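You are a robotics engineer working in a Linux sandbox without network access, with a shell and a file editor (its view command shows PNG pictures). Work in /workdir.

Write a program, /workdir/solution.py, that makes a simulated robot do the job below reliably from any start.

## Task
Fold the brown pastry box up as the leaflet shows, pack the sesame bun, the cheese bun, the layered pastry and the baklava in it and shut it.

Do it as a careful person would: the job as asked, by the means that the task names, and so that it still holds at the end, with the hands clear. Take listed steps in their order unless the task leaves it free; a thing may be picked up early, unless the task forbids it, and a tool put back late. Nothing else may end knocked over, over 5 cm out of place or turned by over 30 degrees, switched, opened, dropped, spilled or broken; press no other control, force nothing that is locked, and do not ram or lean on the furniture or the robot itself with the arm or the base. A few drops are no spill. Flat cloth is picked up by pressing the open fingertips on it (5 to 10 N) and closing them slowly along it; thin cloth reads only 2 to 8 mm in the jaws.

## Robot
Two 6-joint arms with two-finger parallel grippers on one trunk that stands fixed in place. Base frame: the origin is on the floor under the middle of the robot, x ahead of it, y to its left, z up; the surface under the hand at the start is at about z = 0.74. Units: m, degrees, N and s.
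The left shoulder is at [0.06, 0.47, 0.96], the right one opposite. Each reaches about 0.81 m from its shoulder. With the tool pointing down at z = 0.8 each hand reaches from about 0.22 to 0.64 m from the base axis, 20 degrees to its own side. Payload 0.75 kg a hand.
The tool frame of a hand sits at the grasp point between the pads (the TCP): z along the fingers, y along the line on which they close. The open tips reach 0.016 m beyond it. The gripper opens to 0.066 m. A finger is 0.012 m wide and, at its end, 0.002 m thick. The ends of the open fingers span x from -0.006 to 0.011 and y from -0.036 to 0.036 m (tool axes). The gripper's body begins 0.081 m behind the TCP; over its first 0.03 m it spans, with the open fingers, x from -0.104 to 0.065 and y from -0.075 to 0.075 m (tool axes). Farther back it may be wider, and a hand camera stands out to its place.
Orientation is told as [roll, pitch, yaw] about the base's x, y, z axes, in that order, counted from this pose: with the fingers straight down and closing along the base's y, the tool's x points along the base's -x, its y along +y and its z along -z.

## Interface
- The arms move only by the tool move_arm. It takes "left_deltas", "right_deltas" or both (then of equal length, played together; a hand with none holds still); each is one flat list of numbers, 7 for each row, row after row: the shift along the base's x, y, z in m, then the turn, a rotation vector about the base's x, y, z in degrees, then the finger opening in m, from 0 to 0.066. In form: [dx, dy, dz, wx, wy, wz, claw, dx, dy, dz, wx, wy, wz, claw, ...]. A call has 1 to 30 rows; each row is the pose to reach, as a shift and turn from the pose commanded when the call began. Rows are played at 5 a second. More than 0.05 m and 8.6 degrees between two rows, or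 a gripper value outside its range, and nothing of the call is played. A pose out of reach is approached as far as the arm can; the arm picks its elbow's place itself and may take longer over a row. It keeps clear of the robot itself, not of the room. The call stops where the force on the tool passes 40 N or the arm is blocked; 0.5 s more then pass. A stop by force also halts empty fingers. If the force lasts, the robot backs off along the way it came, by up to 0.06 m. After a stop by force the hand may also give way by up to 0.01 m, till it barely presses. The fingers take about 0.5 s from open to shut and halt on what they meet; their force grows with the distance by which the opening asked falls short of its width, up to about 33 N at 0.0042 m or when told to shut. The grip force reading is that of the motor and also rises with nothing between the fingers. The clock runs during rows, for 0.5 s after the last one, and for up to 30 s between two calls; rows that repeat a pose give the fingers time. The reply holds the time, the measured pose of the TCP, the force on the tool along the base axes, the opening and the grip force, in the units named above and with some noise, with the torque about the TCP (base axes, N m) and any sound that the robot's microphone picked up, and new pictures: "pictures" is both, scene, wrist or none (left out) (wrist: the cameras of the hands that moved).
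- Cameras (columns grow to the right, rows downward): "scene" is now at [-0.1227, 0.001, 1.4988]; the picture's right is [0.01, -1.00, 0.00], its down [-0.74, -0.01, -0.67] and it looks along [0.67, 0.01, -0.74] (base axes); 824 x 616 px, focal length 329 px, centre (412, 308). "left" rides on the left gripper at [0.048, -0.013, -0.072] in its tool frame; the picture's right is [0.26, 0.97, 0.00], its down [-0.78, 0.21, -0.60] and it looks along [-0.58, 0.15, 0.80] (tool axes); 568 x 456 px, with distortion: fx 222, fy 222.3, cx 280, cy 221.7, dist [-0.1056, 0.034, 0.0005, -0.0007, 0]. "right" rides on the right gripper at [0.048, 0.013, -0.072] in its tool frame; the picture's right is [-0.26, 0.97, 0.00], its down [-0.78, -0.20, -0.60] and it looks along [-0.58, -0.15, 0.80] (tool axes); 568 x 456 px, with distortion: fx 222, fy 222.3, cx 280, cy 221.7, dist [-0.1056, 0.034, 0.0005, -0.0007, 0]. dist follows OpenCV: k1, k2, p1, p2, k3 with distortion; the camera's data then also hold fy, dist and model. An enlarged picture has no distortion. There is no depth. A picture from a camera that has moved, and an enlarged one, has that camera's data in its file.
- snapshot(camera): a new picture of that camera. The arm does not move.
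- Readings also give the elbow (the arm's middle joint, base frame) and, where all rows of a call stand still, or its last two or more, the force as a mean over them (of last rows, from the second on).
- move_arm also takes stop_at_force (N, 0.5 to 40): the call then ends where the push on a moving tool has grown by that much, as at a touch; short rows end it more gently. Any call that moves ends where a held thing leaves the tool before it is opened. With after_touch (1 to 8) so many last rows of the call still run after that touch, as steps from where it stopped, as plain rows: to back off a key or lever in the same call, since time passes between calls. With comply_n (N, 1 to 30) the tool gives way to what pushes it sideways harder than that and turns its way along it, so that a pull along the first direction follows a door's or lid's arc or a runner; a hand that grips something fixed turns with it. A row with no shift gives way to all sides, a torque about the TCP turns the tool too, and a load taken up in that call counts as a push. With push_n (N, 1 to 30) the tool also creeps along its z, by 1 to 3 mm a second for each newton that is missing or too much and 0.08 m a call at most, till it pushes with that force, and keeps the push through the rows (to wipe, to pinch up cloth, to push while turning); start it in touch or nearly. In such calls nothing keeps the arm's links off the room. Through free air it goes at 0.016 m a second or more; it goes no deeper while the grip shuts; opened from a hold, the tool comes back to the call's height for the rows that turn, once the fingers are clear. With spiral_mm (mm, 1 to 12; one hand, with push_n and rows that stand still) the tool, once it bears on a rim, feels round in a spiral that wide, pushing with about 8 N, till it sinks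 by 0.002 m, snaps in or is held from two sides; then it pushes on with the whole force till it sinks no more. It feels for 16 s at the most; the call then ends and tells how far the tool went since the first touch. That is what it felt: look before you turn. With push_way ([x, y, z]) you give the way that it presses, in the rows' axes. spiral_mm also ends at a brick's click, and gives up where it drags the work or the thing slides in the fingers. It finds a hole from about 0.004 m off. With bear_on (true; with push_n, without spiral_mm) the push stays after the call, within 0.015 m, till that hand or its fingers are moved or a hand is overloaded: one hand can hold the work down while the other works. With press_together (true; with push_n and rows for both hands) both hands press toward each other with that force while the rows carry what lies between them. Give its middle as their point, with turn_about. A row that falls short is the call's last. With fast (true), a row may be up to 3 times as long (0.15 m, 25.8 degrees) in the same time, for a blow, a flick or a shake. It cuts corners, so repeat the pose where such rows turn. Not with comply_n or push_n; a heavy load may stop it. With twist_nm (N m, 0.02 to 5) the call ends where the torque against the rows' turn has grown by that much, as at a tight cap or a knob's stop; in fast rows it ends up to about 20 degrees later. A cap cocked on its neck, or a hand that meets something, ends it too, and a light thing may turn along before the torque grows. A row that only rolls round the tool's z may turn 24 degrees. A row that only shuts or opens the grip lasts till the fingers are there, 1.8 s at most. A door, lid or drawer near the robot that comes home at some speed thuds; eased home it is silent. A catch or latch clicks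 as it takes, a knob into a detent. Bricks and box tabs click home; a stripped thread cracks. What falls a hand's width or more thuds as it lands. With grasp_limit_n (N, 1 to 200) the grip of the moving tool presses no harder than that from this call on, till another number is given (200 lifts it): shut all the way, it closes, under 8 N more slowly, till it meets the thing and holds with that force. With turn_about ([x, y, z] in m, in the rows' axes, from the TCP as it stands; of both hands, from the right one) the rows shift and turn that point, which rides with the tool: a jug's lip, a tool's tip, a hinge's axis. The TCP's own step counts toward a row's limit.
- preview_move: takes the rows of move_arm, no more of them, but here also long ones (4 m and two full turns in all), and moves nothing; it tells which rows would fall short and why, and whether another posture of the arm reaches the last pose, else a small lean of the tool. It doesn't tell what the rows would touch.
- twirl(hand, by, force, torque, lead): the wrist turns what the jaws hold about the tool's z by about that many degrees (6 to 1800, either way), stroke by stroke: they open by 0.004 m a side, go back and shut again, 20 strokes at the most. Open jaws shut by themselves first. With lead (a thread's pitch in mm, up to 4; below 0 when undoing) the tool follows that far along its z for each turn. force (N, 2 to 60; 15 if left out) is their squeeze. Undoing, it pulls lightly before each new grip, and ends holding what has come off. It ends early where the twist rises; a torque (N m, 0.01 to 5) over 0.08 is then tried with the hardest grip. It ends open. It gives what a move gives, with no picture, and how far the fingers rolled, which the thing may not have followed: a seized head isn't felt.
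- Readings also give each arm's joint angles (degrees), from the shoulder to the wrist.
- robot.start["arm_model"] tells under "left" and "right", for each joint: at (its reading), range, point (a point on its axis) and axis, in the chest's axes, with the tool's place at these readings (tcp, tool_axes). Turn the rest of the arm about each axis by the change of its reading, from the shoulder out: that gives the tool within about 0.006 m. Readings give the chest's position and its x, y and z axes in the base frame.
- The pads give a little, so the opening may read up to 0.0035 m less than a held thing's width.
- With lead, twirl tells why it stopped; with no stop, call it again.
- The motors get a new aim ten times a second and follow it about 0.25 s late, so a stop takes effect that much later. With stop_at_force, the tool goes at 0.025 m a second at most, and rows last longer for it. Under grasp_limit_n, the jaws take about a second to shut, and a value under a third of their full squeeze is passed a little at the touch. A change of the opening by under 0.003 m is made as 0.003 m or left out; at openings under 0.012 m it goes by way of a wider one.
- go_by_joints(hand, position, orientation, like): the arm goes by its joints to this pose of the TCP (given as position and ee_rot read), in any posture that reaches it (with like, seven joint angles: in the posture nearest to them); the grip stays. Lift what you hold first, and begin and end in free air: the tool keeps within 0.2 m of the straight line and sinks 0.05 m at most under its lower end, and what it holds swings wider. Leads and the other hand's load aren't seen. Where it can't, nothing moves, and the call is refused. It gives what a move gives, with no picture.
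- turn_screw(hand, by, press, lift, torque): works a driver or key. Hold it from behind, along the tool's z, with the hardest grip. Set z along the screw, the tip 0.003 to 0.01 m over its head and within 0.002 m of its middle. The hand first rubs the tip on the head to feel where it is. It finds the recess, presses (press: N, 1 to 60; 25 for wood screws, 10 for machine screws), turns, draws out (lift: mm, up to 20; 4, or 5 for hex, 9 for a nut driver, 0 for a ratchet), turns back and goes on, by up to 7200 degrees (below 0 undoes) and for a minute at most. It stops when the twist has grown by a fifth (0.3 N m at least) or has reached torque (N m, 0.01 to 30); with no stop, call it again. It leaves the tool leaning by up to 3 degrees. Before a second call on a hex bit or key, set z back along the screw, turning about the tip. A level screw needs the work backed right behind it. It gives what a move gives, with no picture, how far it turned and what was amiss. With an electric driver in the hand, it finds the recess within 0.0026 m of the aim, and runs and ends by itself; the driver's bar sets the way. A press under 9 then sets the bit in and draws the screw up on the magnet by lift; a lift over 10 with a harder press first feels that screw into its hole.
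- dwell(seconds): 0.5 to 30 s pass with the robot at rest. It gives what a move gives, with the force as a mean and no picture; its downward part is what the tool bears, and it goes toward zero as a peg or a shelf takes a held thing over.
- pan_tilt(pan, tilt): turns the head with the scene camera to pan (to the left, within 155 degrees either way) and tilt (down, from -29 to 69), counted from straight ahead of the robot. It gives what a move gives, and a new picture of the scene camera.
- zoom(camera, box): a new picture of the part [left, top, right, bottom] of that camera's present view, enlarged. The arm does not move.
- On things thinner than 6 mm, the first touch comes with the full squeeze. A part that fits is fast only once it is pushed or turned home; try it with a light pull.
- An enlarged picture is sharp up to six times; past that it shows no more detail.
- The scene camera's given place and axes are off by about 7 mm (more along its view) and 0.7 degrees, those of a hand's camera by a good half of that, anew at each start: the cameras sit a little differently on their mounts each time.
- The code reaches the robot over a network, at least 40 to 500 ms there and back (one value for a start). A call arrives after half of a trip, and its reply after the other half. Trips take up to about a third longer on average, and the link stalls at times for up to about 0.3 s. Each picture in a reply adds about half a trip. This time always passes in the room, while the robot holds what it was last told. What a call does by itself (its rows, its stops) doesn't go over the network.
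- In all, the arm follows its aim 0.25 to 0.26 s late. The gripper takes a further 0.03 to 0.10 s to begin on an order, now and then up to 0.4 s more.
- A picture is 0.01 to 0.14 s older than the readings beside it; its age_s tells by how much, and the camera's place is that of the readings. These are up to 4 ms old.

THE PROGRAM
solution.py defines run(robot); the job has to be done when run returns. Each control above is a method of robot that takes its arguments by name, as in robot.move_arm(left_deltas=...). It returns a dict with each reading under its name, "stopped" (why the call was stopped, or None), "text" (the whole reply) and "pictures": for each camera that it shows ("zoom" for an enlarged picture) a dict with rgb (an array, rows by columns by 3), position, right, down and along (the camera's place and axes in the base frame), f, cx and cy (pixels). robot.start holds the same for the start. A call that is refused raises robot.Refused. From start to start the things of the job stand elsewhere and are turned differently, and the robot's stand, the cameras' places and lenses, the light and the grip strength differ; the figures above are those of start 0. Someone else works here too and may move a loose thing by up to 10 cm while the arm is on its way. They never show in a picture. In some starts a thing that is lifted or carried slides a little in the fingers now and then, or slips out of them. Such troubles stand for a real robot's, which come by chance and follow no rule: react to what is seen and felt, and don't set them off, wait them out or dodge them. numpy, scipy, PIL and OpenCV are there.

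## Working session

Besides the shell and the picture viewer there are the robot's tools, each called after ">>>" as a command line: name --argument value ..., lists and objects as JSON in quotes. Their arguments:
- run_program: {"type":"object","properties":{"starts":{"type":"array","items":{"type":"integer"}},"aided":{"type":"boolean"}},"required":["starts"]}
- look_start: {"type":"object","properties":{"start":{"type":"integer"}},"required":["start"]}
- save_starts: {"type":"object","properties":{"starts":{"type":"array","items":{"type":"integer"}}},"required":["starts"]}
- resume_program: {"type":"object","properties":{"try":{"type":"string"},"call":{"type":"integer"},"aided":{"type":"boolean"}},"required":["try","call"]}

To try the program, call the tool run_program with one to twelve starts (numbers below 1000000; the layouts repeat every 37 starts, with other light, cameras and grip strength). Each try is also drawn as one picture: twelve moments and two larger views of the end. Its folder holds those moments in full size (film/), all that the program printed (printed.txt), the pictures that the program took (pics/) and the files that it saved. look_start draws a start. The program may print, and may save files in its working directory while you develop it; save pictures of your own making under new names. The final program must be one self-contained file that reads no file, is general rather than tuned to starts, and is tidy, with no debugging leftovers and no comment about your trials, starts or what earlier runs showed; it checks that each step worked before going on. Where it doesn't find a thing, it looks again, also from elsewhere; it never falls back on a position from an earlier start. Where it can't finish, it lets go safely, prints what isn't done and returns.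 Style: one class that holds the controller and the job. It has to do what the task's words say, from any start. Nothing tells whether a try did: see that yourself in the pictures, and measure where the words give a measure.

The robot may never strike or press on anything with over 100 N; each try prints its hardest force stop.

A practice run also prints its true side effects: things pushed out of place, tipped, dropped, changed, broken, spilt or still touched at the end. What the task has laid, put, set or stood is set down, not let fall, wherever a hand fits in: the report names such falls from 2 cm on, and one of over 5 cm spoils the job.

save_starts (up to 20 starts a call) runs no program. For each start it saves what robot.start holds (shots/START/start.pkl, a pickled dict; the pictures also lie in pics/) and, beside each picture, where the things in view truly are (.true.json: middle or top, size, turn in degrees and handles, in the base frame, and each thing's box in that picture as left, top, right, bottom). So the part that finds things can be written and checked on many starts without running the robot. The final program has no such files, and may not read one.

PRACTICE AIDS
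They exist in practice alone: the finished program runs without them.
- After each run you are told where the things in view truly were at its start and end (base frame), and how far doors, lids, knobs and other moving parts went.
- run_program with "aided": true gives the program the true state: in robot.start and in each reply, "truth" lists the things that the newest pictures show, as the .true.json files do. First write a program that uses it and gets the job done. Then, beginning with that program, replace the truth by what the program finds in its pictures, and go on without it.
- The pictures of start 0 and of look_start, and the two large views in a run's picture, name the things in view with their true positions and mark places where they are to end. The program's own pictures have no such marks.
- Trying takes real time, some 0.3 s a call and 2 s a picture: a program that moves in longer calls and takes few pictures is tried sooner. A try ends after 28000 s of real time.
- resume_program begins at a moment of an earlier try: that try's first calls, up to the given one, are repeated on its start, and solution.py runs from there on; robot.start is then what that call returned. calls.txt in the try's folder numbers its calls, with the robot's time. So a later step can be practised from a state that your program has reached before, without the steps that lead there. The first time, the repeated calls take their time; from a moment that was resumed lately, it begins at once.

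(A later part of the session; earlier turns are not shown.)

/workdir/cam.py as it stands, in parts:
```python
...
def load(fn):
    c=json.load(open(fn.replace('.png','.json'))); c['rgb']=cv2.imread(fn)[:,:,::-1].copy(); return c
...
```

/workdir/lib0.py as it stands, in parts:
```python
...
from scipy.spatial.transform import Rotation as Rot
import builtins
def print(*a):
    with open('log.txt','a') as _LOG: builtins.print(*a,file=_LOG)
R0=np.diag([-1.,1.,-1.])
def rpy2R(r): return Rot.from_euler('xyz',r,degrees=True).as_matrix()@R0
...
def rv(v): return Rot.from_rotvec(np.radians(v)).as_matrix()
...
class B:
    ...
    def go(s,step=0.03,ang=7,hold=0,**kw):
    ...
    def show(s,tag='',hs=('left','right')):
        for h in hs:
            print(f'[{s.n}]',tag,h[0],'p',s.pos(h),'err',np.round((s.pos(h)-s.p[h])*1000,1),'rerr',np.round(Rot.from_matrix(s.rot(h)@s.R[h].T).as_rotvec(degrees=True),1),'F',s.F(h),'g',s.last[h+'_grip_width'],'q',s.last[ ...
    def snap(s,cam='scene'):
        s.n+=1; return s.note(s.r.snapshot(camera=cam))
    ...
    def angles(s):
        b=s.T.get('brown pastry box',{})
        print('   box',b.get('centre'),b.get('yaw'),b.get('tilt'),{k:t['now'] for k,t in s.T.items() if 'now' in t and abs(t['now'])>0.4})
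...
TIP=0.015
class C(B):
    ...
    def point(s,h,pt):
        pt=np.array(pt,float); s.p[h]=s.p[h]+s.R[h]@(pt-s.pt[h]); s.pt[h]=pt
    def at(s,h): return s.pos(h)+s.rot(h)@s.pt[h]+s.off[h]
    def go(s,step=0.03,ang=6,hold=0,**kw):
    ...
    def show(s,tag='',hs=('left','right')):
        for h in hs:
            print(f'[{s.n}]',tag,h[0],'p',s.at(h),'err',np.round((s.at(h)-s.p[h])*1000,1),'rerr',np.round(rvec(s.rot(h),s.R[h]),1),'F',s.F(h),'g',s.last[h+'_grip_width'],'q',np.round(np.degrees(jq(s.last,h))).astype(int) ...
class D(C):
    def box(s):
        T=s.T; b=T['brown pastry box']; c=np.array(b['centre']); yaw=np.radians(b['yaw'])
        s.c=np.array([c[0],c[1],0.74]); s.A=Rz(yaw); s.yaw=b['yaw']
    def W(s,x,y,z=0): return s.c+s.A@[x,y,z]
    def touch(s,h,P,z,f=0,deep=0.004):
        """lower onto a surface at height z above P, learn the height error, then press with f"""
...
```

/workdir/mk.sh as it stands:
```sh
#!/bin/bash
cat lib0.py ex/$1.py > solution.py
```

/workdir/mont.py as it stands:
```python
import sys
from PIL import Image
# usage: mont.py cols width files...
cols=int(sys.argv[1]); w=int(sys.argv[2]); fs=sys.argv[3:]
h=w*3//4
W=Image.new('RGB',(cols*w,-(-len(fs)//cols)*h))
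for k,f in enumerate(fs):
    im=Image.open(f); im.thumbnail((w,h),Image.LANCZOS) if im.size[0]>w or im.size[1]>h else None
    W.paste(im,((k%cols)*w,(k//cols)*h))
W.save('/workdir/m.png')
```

```bash
cd /workdir
python3 - <<'EOF'
s=open('lib0.py').read()
if '_LOG' not in s:
    s=s.replace("R0=np.diag","import builtins\ndef print(*a):\n    with open('log.txt','a') as _LOG: builtins.print(*a,file=_LOG)\nR0=np.diag",1)
    open('lib0.py','w').write(s)
EOF
cat > ex/a11.py <<'EOF'
def run(robot):
    b=D(robot); b.box()
    lean,f,up=8,18,0
    Rr=rv([35,-18,0])@rv([0,0,-90])@R0
    b.point('left',[0.003,-0.033,TIP]); b.point('right',[0.008,0,TIP])
    b.go(left=(b.W(0.155,0.03,0.08),rv([-15,0,0])@rv([0,0,90])@R0,0.066),right=(b.W(-0.06,0.01,0.05),Rr,0.0),hold=1)
    b.touch('right',b.W(-0.06,0.01),0.743,28)
    y=0.05
    Rl=b.A@rv([0,lean,0])@rv([-6,0,0])@rv([0,0,90])@R0
    for t in range(3):
        b.snap(); b.box(); b.angles(); print('TRY',lean,f,up)
        b.go(left=(b.W(0.152,y,0.03),Rl,0.066,[0,0,0]))
        b.touch('left',b.W(0.152,y),0.74,1.5)
        b.go(left=[(b.W(0.139,y),),(None,None,None,b.A@[-f/2,0,-1.5]),(None,None,None,b.A@[-f,0,-1.5])],right=[(None,),(None,None,None,b.A@[f/6,0,-28]),(None,None,None,b.A@[f/3,0,-28])],hold=1,step=0.004); b.show('')
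        e=b.at('left'); b.p['left']=e; P=[]
        for a in np.arange(5,41,5):
            t=np.radians(a); P.append((e+b.A@[0.054*(np.cos(t)-1),0,0.054*np.sin(t)],None,None,b.A@[-f+max(0,a-20)/20*(f-8),0,up]))
        b.go(left=P,right=(None,),pictures='wrist'); b.show(''); b.angles()
        print('RESULT',lean,f,up,b.T['right side']['now'])
        if b.T['right side']['now']>15: break
        b.go(left=(b.W(0.152,y,0.03),None,None,[0,0,0]),right=(None,None,None,[0,0,-28]))
    else: return
    b.box()
    def arc(a,r=0.04):
        t=np.radians(a); return b.W(0.0865+r*np.cos(t),y,0.0015+r*np.sin(t))
    a0=40
    for top,wait in ((65,0),(90,0),(90,0),(90,10),(110,0),(130,0),(150,0),(165,0),(165,10)):
        b.go(left=[(arc(a,0.046),None,None,b.A@[-3*np.sin(np.radians(a)),0,3*np.cos(np.radians(a))]) for a in np.arange(a0,top+1,5)],right=(None,None,None,[0,0,-25]),hold=1,pictures='wrist'); b.show('',['left']); A=b.T['right side']['now']
        if wait: b.r.dwell(seconds=wait)
        b.go(left=[(arc(a,0.046),None,None,[0,0,0]) for a in np.arange(top,39,-10)]+[(b.W(0.152,y,0.02),)],hold=1,pictures='wrist'); B_=b.T['right side']['now']
        b.r.dwell(seconds=5); b.snap('left'); print('SPRING',A,wait,B_,b.T['right side']['now'])
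        a0=5*int((B_-15)/5); a0=max(a0,0)
        b.go(left=(arc(a0,0.066),)); b.go(left=(arc(a0,0.046),))
    b.r.dwell(seconds=30); b.go(left=(b.W(0.152,y,0.02),)); b.r.dwell(seconds=30); b.snap('left'); b.angles()
EOF
./mk.sh a11
```

```text
(no output)
```

>>> run_program --starts '[8]' --aided true

```text
start 8: the program crashed; ended at 4 s after 1 calls; force stops 0; side effects: none; picture: runs/015_start8/film.png
truly, at the start (base frame, m): brown pastry box middle [0.357, 0.08, 0.741], turned -9.0 degrees; sesame bun middle [0.424, -0.33, 0.759], turned 119.0 degrees; brown pastry box inside top [0.357, 0.082, 0.743], turned -9.0 degrees; cheese bun middle [0.293, -0.31, 0.759], turned 119.0 degrees; layered pastry middle [0.384, -0.259, 0.757], turned 119.0 degrees; baklava middle [0.333, -0.381, 0.756], turned 119.0 degrees; pastry pan middle [0.358, -0.32, 0.744], turned 119.0 degrees; brown pastry box front wall middle [0.337, -0.037, 0.741], turned to -0.0 degrees (shut 90.0, open 0.0); brown pastry box wall top middle [0.332, -0.066, 0.741], turned to -0.0 degrees (shut 90.0, open 0.0); brown pastry box left front ear middle [0.226, -0.017, 0.741], turned to -0.0 degrees (shut 90.0, open 0.0); brown pastry box inner wall middle [0.328, -0.095, 0.741], turned to -0.0 degrees (shut 90.0, open 0.0); brown pastry box left side middle [0.245, 0.099, 0.741], turned to 0.0 degrees (shut 90.0, open 0.0); brown pastry box right front ear middle [0.449, -0.054, 0.741], turned to -0.0 degrees (shut 90.0, open 0.0); brown pastry box right side middle [0.468, 0.062, 0.741], turned to 0.0 degrees (shut 90.0, open 0.0); brown pastry box back wall middle [0.376, 0.197, 0.741], turned to -0.0 degrees (shut 90.0, open 0.0); brown pastry box left back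 ear middle [0.264, 0.215, 0.741], turned to 0.0 degrees (shut 90.0, open 0.0)
truly, at the end (base frame, m): brown pastry box middle [0.357, 0.08, 0.741], turned -9.0 degrees; sesame bun middle [0.424, -0.33, 0.759], turned 119.0 degrees; brown pastry box inside top [0.357, 0.082, 0.743], turned -9.0 degrees; cheese bun middle [0.293, -0.31, 0.759], turned 119.0 degrees; layered pastry middle [0.384, -0.259, 0.757], turned 119.0 degrees; baklava middle [0.333, -0.381, 0.756], turned 119.0 degrees; brown pastry box left side middle [0.245, 0.099, 0.741], turned to 0.0 degrees (shut 90.0, open 0.0); brown pastry box right side middle [0.468, 0.062, 0.741], turned to 0.0 degrees (shut 90.0, open 0.0); brown pastry box right back ear middle [0.487, 0.178, 0.741], turned to 0.0 degrees (shut 90.0, open 0.0); brown pastry box left front ear middle [0.226, -0.017, 0.741], turned to -0.0 degrees (shut 90.0, open 0.0); brown pastry box left back ear middle [0.264, 0.215, 0.741], turned to 0.0 degrees (shut 90.0, open 0.0); pastry box leaflet middle [0.627, 0.136, 0.873], turned -93.0 degrees; brown pastry box front wall middle [0.337, -0.037, 0.741], turned to -0.0 degrees (shut 90.0, open 0.0); brown pastry box back wall middle [0.376, 0.197, 0.741], turned to -0.0 degrees (shut 90.0, open 0.0); brown pastry box wall top middle [0.332, -0.066, 0.741], turned to -0.0 degrees (shut 90.0, open 0.0); brown pastry box right front ear middle [0.449, -0.054, 0.741], turned to -0.0 degrees (shut 90.0, open 0.0)
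truly, parts that move: brown pastry box front wall turns from 90 (shut) to 0 (open) degrees: -0 at the start, -0 to -0 on the way, -0 at the end; brown pastry box wall top turns from 90 (shut) to 0 (open) degrees: -0 at the start, -0 to -0 on the way, -0 at the end; brown pastry box left front ear turns from 90 (shut) to 0 (open) degrees: -0 at the start, -0 to -0 on the way, -0 at the end; brown pastry box inner wall turns from 90 (shut) to 0 (open) degrees: -0 at the start, -0 to -0 on the way, -0 at the end; brown pastry box left side turns from 90 (shut) to 0 (open) degrees: 0 at the start, 0 to 0 on the way, 0 at the end; brown pastry box right front ear turns from 90 (shut) to 0 (open) degrees: -0 at the start, -0 to -0 on the way, -0 at the end; brown pastry box right side turns from 90 (shut) to 0 (open) degrees: 0 at the start, 0 to 0 on the way, 0 at the end; brown pastry box back wall turns from 90 (shut) to 0 (open) degrees: -0 at the start, -0 to -0 on the way, -0 at the end
Traceback (most recent call last):
  File "solution.py", line 193, in run
    b.touch('right',b.W(-0.06,0.01),0.743,28)
    ~~~~~~~^^^^^^^^^^^^^^^^^^^^^^^^^^^^^^^^^^
  File "solution.py", line 180, in touch
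    P=np.array([P[0],P[1],z]); s.go(**{h:(P+[0,0,0.012],None,None,[0,0,0])},step=0.02)
                               ~~~~^^^^^^^^^^^^^^^^^^^^^^^^^^^^^^^^^^^^^^^^^^^^^^^^^^^
  File "solution.py", line 148, in go
    assert q is not None and (q>LIM[:,0]).all() and (q<LIM[:,1]).all(),(h,p,R,q)
           ^^^^^^^^^^^^^^^^^^^^^^^^^^^^^^^^^^^^^^^^^^^^^^^^^^^^^^^^^^^
AssertionError: ('right', array([0.2993, 0.0993, 0.7725]), array([[-0.0922,  0.9526,  0.29  ],
       [ 0.8206, -0.0922,  0.5639],
       [ 0.5639,  0.29  , -0.7732]]), array([ 1.1881,  0.7705,  1.5278, -0.3552,  0.1689,  3.0886]))
```

```bash
cd /workdir && d=$(ls -d runs/* | tail -1); grep -E "SPRING|RESULT|STOP|box" $d/log.txt | cut -c1-200
```

```text
grep: runs/015_start8/log.txt: No such file or directory
```

```bash
cd /workdir && sed -i 's/rv(\[35,-18,0\])/rv([30,-12,0])/; s/-0.06,0.01/-0.055,0.02/g' ex/a11.py && ./mk.sh a11
```

```text
(no output)
```

>>> run_program --starts '[8]' --aided true

```text
start 8: the program ran to its end; ended at 268 s after 82 calls; force stops 0; side effects: pastry box is still touched; pastry box right side is still touched; picture: runs/016_start8/film.png
truly, at the start (base frame, m): brown pastry box middle [0.357, 0.08, 0.741], turned -9.0 degrees; sesame bun middle [0.424, -0.33, 0.759], turned 119.0 degrees; brown pastry box inside top [0.357, 0.082, 0.743], turned -9.0 degrees; cheese bun middle [0.293, -0.31, 0.759], turned 119.0 degrees; layered pastry middle [0.384, -0.259, 0.757], turned 119.0 degrees; baklava middle [0.333, -0.381, 0.756], turned 119.0 degrees; pastry pan middle [0.358, -0.32, 0.744], turned 119.0 degrees; brown pastry box front wall middle [0.337, -0.037, 0.741], turned to -0.0 degrees (shut 90.0, open 0.0); brown pastry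 box wall top middle [0.332, -0.066, 0.741], turned to -0.0 degrees (shut 90.0, open 0.0); brown pastry box left front ear middle [0.226, -0.017, 0.741], turned to -0.0 degrees (shut 90.0, open 0.0); brown pastry box inner wall middle [0.328, -0.095, 0.741], turned to -0.0 degrees (shut 90.0, open 0.0); brown pastry box left side middle [0.245, 0.099, 0.741], turned to 0.0 degrees (shut 90.0, open 0.0); brown pastry box right front ear middle [0.449, -0.054, 0.741], turned to -0.0 degrees (shut 90.0, open 0.0); brown pastry box right side middle [0.468, 0.062, 0.741], turned to 0.0 degrees (shut 90.0, open 0.0); brown pastry box back wall middle [0.376, 0.197, 0.741], turned to -0.0 degrees (shut 90.0, open 0.0); brown pastry box left back ear middle [0.264, 0.215, 0.741], turned to 0.0 degrees (shut 90.0, open 0.0)
truly, at the end (base frame, m): brown pastry box middle [0.354, 0.081, 0.741], turned -8.0 degrees; brown pastry box inside top [0.354, 0.082, 0.743], turned -8.0 degrees; cheese bun middle [0.293, -0.31, 0.759], turned 119.0 degrees; layered pastry middle [0.384, -0.259, 0.757], turned 119.0 degrees; baklava middle [0.333, -0.381, 0.756], turned 119.0 degrees; brown pastry box left side middle [0.242, 0.097, 0.742], turned to 0.0 degrees (shut 90.0, open 0.0); brown pastry box right side middle [0.444, 0.067, 0.768], turned to 79.9 degrees (shut 90.0, open 0.0); brown pastry box right back ear middle [0.474, 0.179, 0.765], turned to -26.7 degrees (shut 90.0, open 0.0); brown pastry box left back ear middle [0.26, 0.213, 0.742], turned to 0.0 degrees (shut 90.0, open 0.0); brown pastry box back wall middle [0.371, 0.198, 0.741], turned to 0.0 degrees (shut 90.0, open 0.0); brown pastry box left front ear middle [0.225, -0.019, 0.742], turned to -0.0 degrees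 (shut 90.0, open 0.0); brown pastry box front wall middle [0.337, -0.036, 0.742], turned to 0.0 degrees (shut 90.0, open 0.0); pastry box leaflet middle [0.627, 0.136, 0.873], turned -93.0 degrees; brown pastry box right front ear middle [0.441, -0.048, 0.765], turned to -26.9 degrees (shut 90.0, open 0.0); brown pastry box wall top middle [0.333, -0.066, 0.742], turned to -0.0 degrees (shut 90.0, open 0.0); brown pastry box right lid wing middle [0.49, 0.298, 0.742], turned to 0.0 degrees (shut 90.0, open 0.0)
truly, parts that move: brown pastry box front wall turns from 90 (shut) to 0 (open) degrees: -0 at the start, -0 to -0 on the way, 0 at the end; brown pastry box wall top turns from 90 (shut) to 0 (open) degrees: -0 at the start, -0 to -0 on the way, -0 at the end; brown pastry box left front ear turns from 90 (shut) to 0 (open) degrees: -0 at the start, -0 to -0 on the way, -0 at the end; brown pastry box inner wall turns from 90 (shut) to 0 (open) degrees: -0 at the start, -0 to -0 on the way, -0 at the end; brown pastry box left side turns from 90 (shut) to 0 (open) degrees: 0 at the start, 0 to 0 on the way, 0 at the end; brown pastry box right front ear turns from 90 (shut) to 0 (open) degrees: -0 at the start, -55.2 to -0 on the way, -26.9 at the end; brown pastry box right side turns from 90 (shut) to 0 (open) degrees: 0 at the start, 0 to 154 on the way, 79.9 at the end; brown pastry box back wall turns from 90 (shut) to 0 (open) degrees: -0 at the start, -0 to -0 on the way, 0 at the end
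```

```bash
cd /workdir && d=$(ls -d runs/* | tail -1); ls $d; grep -E "SPRING|RESULT|STOP|box" $d/log.txt | cut -c1-200
```

```text
calls.txt
film
film.png
log.txt
pics
printed.txt
solution.py
   box [0.356, 0.08, 0.741] -9.0 0 {}
   box [0.355, 0.08, 0.741] -9.0 0 {'right side': 7.8}
RESULT 8 18 0 7.8
   box [0.355, 0.08, 0.741] -9.0 0 {'right side': 7.8}
   box [0.355, 0.08, 0.741] -9.0 0 {'right side': 49.6}
RESULT 8 18 0 49.6
SPRING 65.4 0 31.9 31.9
SPRING 91.6 0 46.6 46.6
SPRING 93.3 0 49.9 49.9
SPRING 93.4 10 54.2 54.2
SPRING 113.6 0 60.9 60.9
SPRING 132.3 0 70.6 70.6
SPRING 138.7 0 77.6 77.6
SPRING 144.1 0 78.5 77.0
SPRING 146.2 10 81.3 79.9
   box [0.354, 0.081, 0.741] -8.0 0 {'right front ear': -26.9, 'right side': 79.9, 'right back ear': -26.7}
```

```bash
cd /workdir
sed -i 's/((65,0),(90,0),(90,0),(90,10),(110,0),(130,0),(150,0),(165,0),(165,10))/((90,0),(90,10),(90,30),(90,90),(125,0),(125,30))/; s/if wait: b.r.dwell(seconds=wait)/for w in range(0,wait,30): b.r.dwell(seconds=min(30,wait))/' ex/a11.py && ./mk.sh a11
```

```text
(no output)
```

>>> run_program --starts '[8]' --aided true

```text
start 8: the program ran to its end; ended at 357 s after 68 calls; force stops 0; side effects: pastry box is still touched; pastry box right side is still touched; picture: runs/017_start8/film.png
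truly, at the start (base frame, m): brown pastry box middle [0.357, 0.08, 0.741], turned -9.0 degrees; sesame bun middle [0.424, -0.33, 0.759], turned 119.0 degrees; brown pastry box inside top [0.357, 0.082, 0.743], turned -9.0 degrees; cheese bun middle [0.293, -0.31, 0.759], turned 119.0 degrees; layered pastry middle [0.384, -0.259, 0.757], turned 119.0 degrees; baklava middle [0.333, -0.381, 0.756], turned 119.0 degrees; pastry pan middle [0.358, -0.32, 0.744], turned 119.0 degrees; brown pastry box front wall middle [0.337, -0.037, 0.741], turned to -0.0 degrees (shut 90.0, open 0.0); brown pastry box wall top middle [0.332, -0.066, 0.741], turned to -0.0 degrees (shut 90.0, open 0.0); brown pastry box left front ear middle [0.226, -0.017, 0.741], turned to -0.0 degrees (shut 90.0, open 0.0); brown pastry box inner wall middle [0.328, -0.095, 0.741], turned to -0.0 degrees (shut 90.0, open 0.0); brown pastry box left side middle [0.245, 0.099, 0.741], turned to 0.0 degrees (shut 90.0, open 0.0); brown pastry box right front ear middle [0.449, -0.054, 0.741], turned to -0.0 degrees (shut 90.0, open 0.0); brown pastry box right side middle [0.468, 0.062, 0.741], turned to 0.0 degrees (shut 90.0, open 0.0); brown pastry box back wall middle [0.376, 0.197, 0.741], turned to -0.0 degrees (shut 90.0, open 0.0); brown pastry box left back ear middle [0.264, 0.215, 0.741], turned to 0.0 degrees (shut 90.0, open 0.0)
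truly, at the end (base frame, m): brown pastry box middle [0.353, 0.082, 0.741], turned -8.0 degrees; brown pastry box inside top [0.353, 0.083, 0.743], turned -8.0 degrees; cheese bun middle [0.293, -0.31, 0.759], turned 119.0 degrees; layered pastry middle [0.384, -0.259, 0.757], turned 119.0 degrees; baklava middle [0.333, -0.381, 0.756], turned 119.0 degrees; brown pastry box left side middle [0.241, 0.097, 0.742], turned to 0.0 degrees (shut 90.0, open 0.0); brown pastry box right side middle [0.446, 0.069, 0.767], turned to 72.5 degrees (shut 90.0, open 0.0); brown pastry box right back ear middle [0.462, 0.185, 0.767], turned to 0.0 degrees (shut 90.0, open 0.0); brown pastry box left back ear middle [0.257, 0.214, 0.742], turned to 0.0 degrees (shut 90.0, open 0.0); brown pastry box back wall middle [0.369, 0.199, 0.741], turned to 0.0 degrees (shut 90.0, open 0.0); brown pastry box left front ear middle [0.225, -0.019, 0.742], turned to -0.0 degrees (shut 90.0, open 0.0); brown pastry box front wall middle [0.337, -0.035, 0.742], turned to 0.0 degrees (shut 90.0, open 0.0); pastry box leaflet middle [0.627, 0.136, 0.873], turned -93.0 degrees; brown pastry box right front ear middle [0.43, -0.048, 0.767], turned to 0.0 degrees (shut 90.0, open 0.0); brown pastry box wall top middle [0.332, -0.065, 0.742], turned to -0.0 degrees (shut 90.0, open 0.0); brown pastry box right lid wing middle [0.487, 0.3, 0.742], turned to 0.0 degrees (shut 90.0, open 0.0)
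truly, parts that move: brown pastry box front wall turns from 90 (shut) to 0 (open) degrees: -0 at the start, -0 to -0 on the way, 0 at the end; brown pastry box wall top turns from 90 (shut) to 0 (open) degrees: -0 at the start, -0 to -0 on the way, -0 at the end; brown pastry box left front ear turns from 90 (shut) to 0 (open) degrees: -0 at the start, -0 to -0 on the way, -0 at the end; brown pastry box inner wall turns from 90 (shut) to 0 (open) degrees: -0 at the start, -0 to -0 on the way, -0 at the end; brown pastry box left side turns from 90 (shut) to 0 (open) degrees: 0 at the start, 0 to 0 on the way, 0 at the end; brown pastry box right front ear turns from 90 (shut) to 0 (open) degrees: -0 at the start, -0 to -0 on the way, 0 at the end; brown pastry box right side turns from 90 (shut) to 0 (open) degrees: 0 at the start, 0 to 128.1 on the way, 72.5 at the end; brown pastry box back wall turns from 90 (shut) to 0 (open) degrees: -0 at the start, -0 to -0 on the way, 0 at the end
```

```bash
cd /workdir; d=$(ls -d runs/* | tail -1); grep -E "SPRING|RESULT|STOP|box" $d/log.txt | cut -c1-200
```

```text
   box [0.357, 0.08, 0.741] -9.0 0 {}
   box [0.356, 0.081, 0.741] -9.0 0 {'right side': 7.5}
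RESULT 8 18 0 7.5
   box [0.356, 0.081, 0.741] -9.0 0 {'right side': 7.5}
   box [0.355, 0.081, 0.741] -9.0 0 {'right side': 49.7}
RESULT 8 18 0 49.7
SPRING 89.7 0 45.4 45.4
SPRING 94.2 10 54.8 54.8
SPRING 93.5 30 54.8 54.8
SPRING 92.8 90 54.8 54.8
SPRING 126.6 0 66.2 66.2
SPRING 128.0 30 74.2 72.7
   box [0.353, 0.082, 0.741] -8.0 0 {'right side': 72.5}
```

```bash
cd /workdir
python3 - <<'EOF'
import json,glob,numpy as np
for s in range(20):
    T={}
    for f in glob.glob(f'shots/{s}/pics/*.true.json'):
        d=json.load(open(f)); 
        for t in (d if isinstance(d,list) else d.get('things',d.get('truth'))): T[t['name']]=t
    o=[]
    for k,t in T.items():
        if k.startswith('brown pastry box ') or k in('sesame bun','cheese bun','layered pastry','baklava'): continue
        c=t.get('centre') or t.get('top'); o.append('%s(%.3f,%.3f)%s'%(k.replace('pastry ','').replace('brown ','')[:12],c[0],c[1],t.get('yaw')))
    print(s,' '.join(sorted(o)))
print(T['pastry box leaflet'] if 'pastry box leaflet' in T else '')
EOF
python3 mont.py 5 400 $(for i in $(seq 0 19); do echo shots/$i/pics/000_scene.png; done)
```

```text
0 box(0.399,0.134)0.0 pan(0.558,-0.183)80.0
1 box(0.452,0.129)-12.0 pan(0.412,-0.302)-153.0
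2 box(0.340,0.149)-10.0 pan(0.333,-0.202)34.0
3 box(0.373,0.034)-3.0 pan(0.297,-0.327)-158.0
4 box(0.313,0.151)-29.0 pan(0.411,-0.179)-91.0
5 box leaflet(0.638,0.160)-91.0 box(0.357,0.152)4.0 pan(0.449,-0.300)-149.0
6 box(0.328,0.223)7.0 pan(0.429,-0.143)-151.0
7 box(0.502,0.209)5.0 pan(0.490,-0.149)137.0
8 box(0.357,0.080)-9.0 pan(0.358,-0.320)119.0
9 box(0.442,0.266)16.0 pan(0.462,-0.154)146.0
10 box(0.405,0.191)-6.0 pan(0.368,-0.260)146.0
11 box(0.322,0.151)19.0 pan(0.346,-0.185)-9.0
12 box(0.358,0.095)25.0
13 box(0.521,0.216)9.0 pan(0.534,-0.125)-14.0
14 box(0.384,0.146)28.0 pan(0.366,-0.235)15.0
15 box(0.415,0.090)30.0
16 box(0.282,0.054)11.0 pan(0.384,-0.347)-114.0
17 box(0.344,0.017)-29.0 pan(0.391,-0.299)-122.0
18 box(0.267,0.122)-8.0 pan(0.472,-0.210)-117.0
19 box(0.419,0.117)35.0 pan(0.473,-0.259)135.0
```

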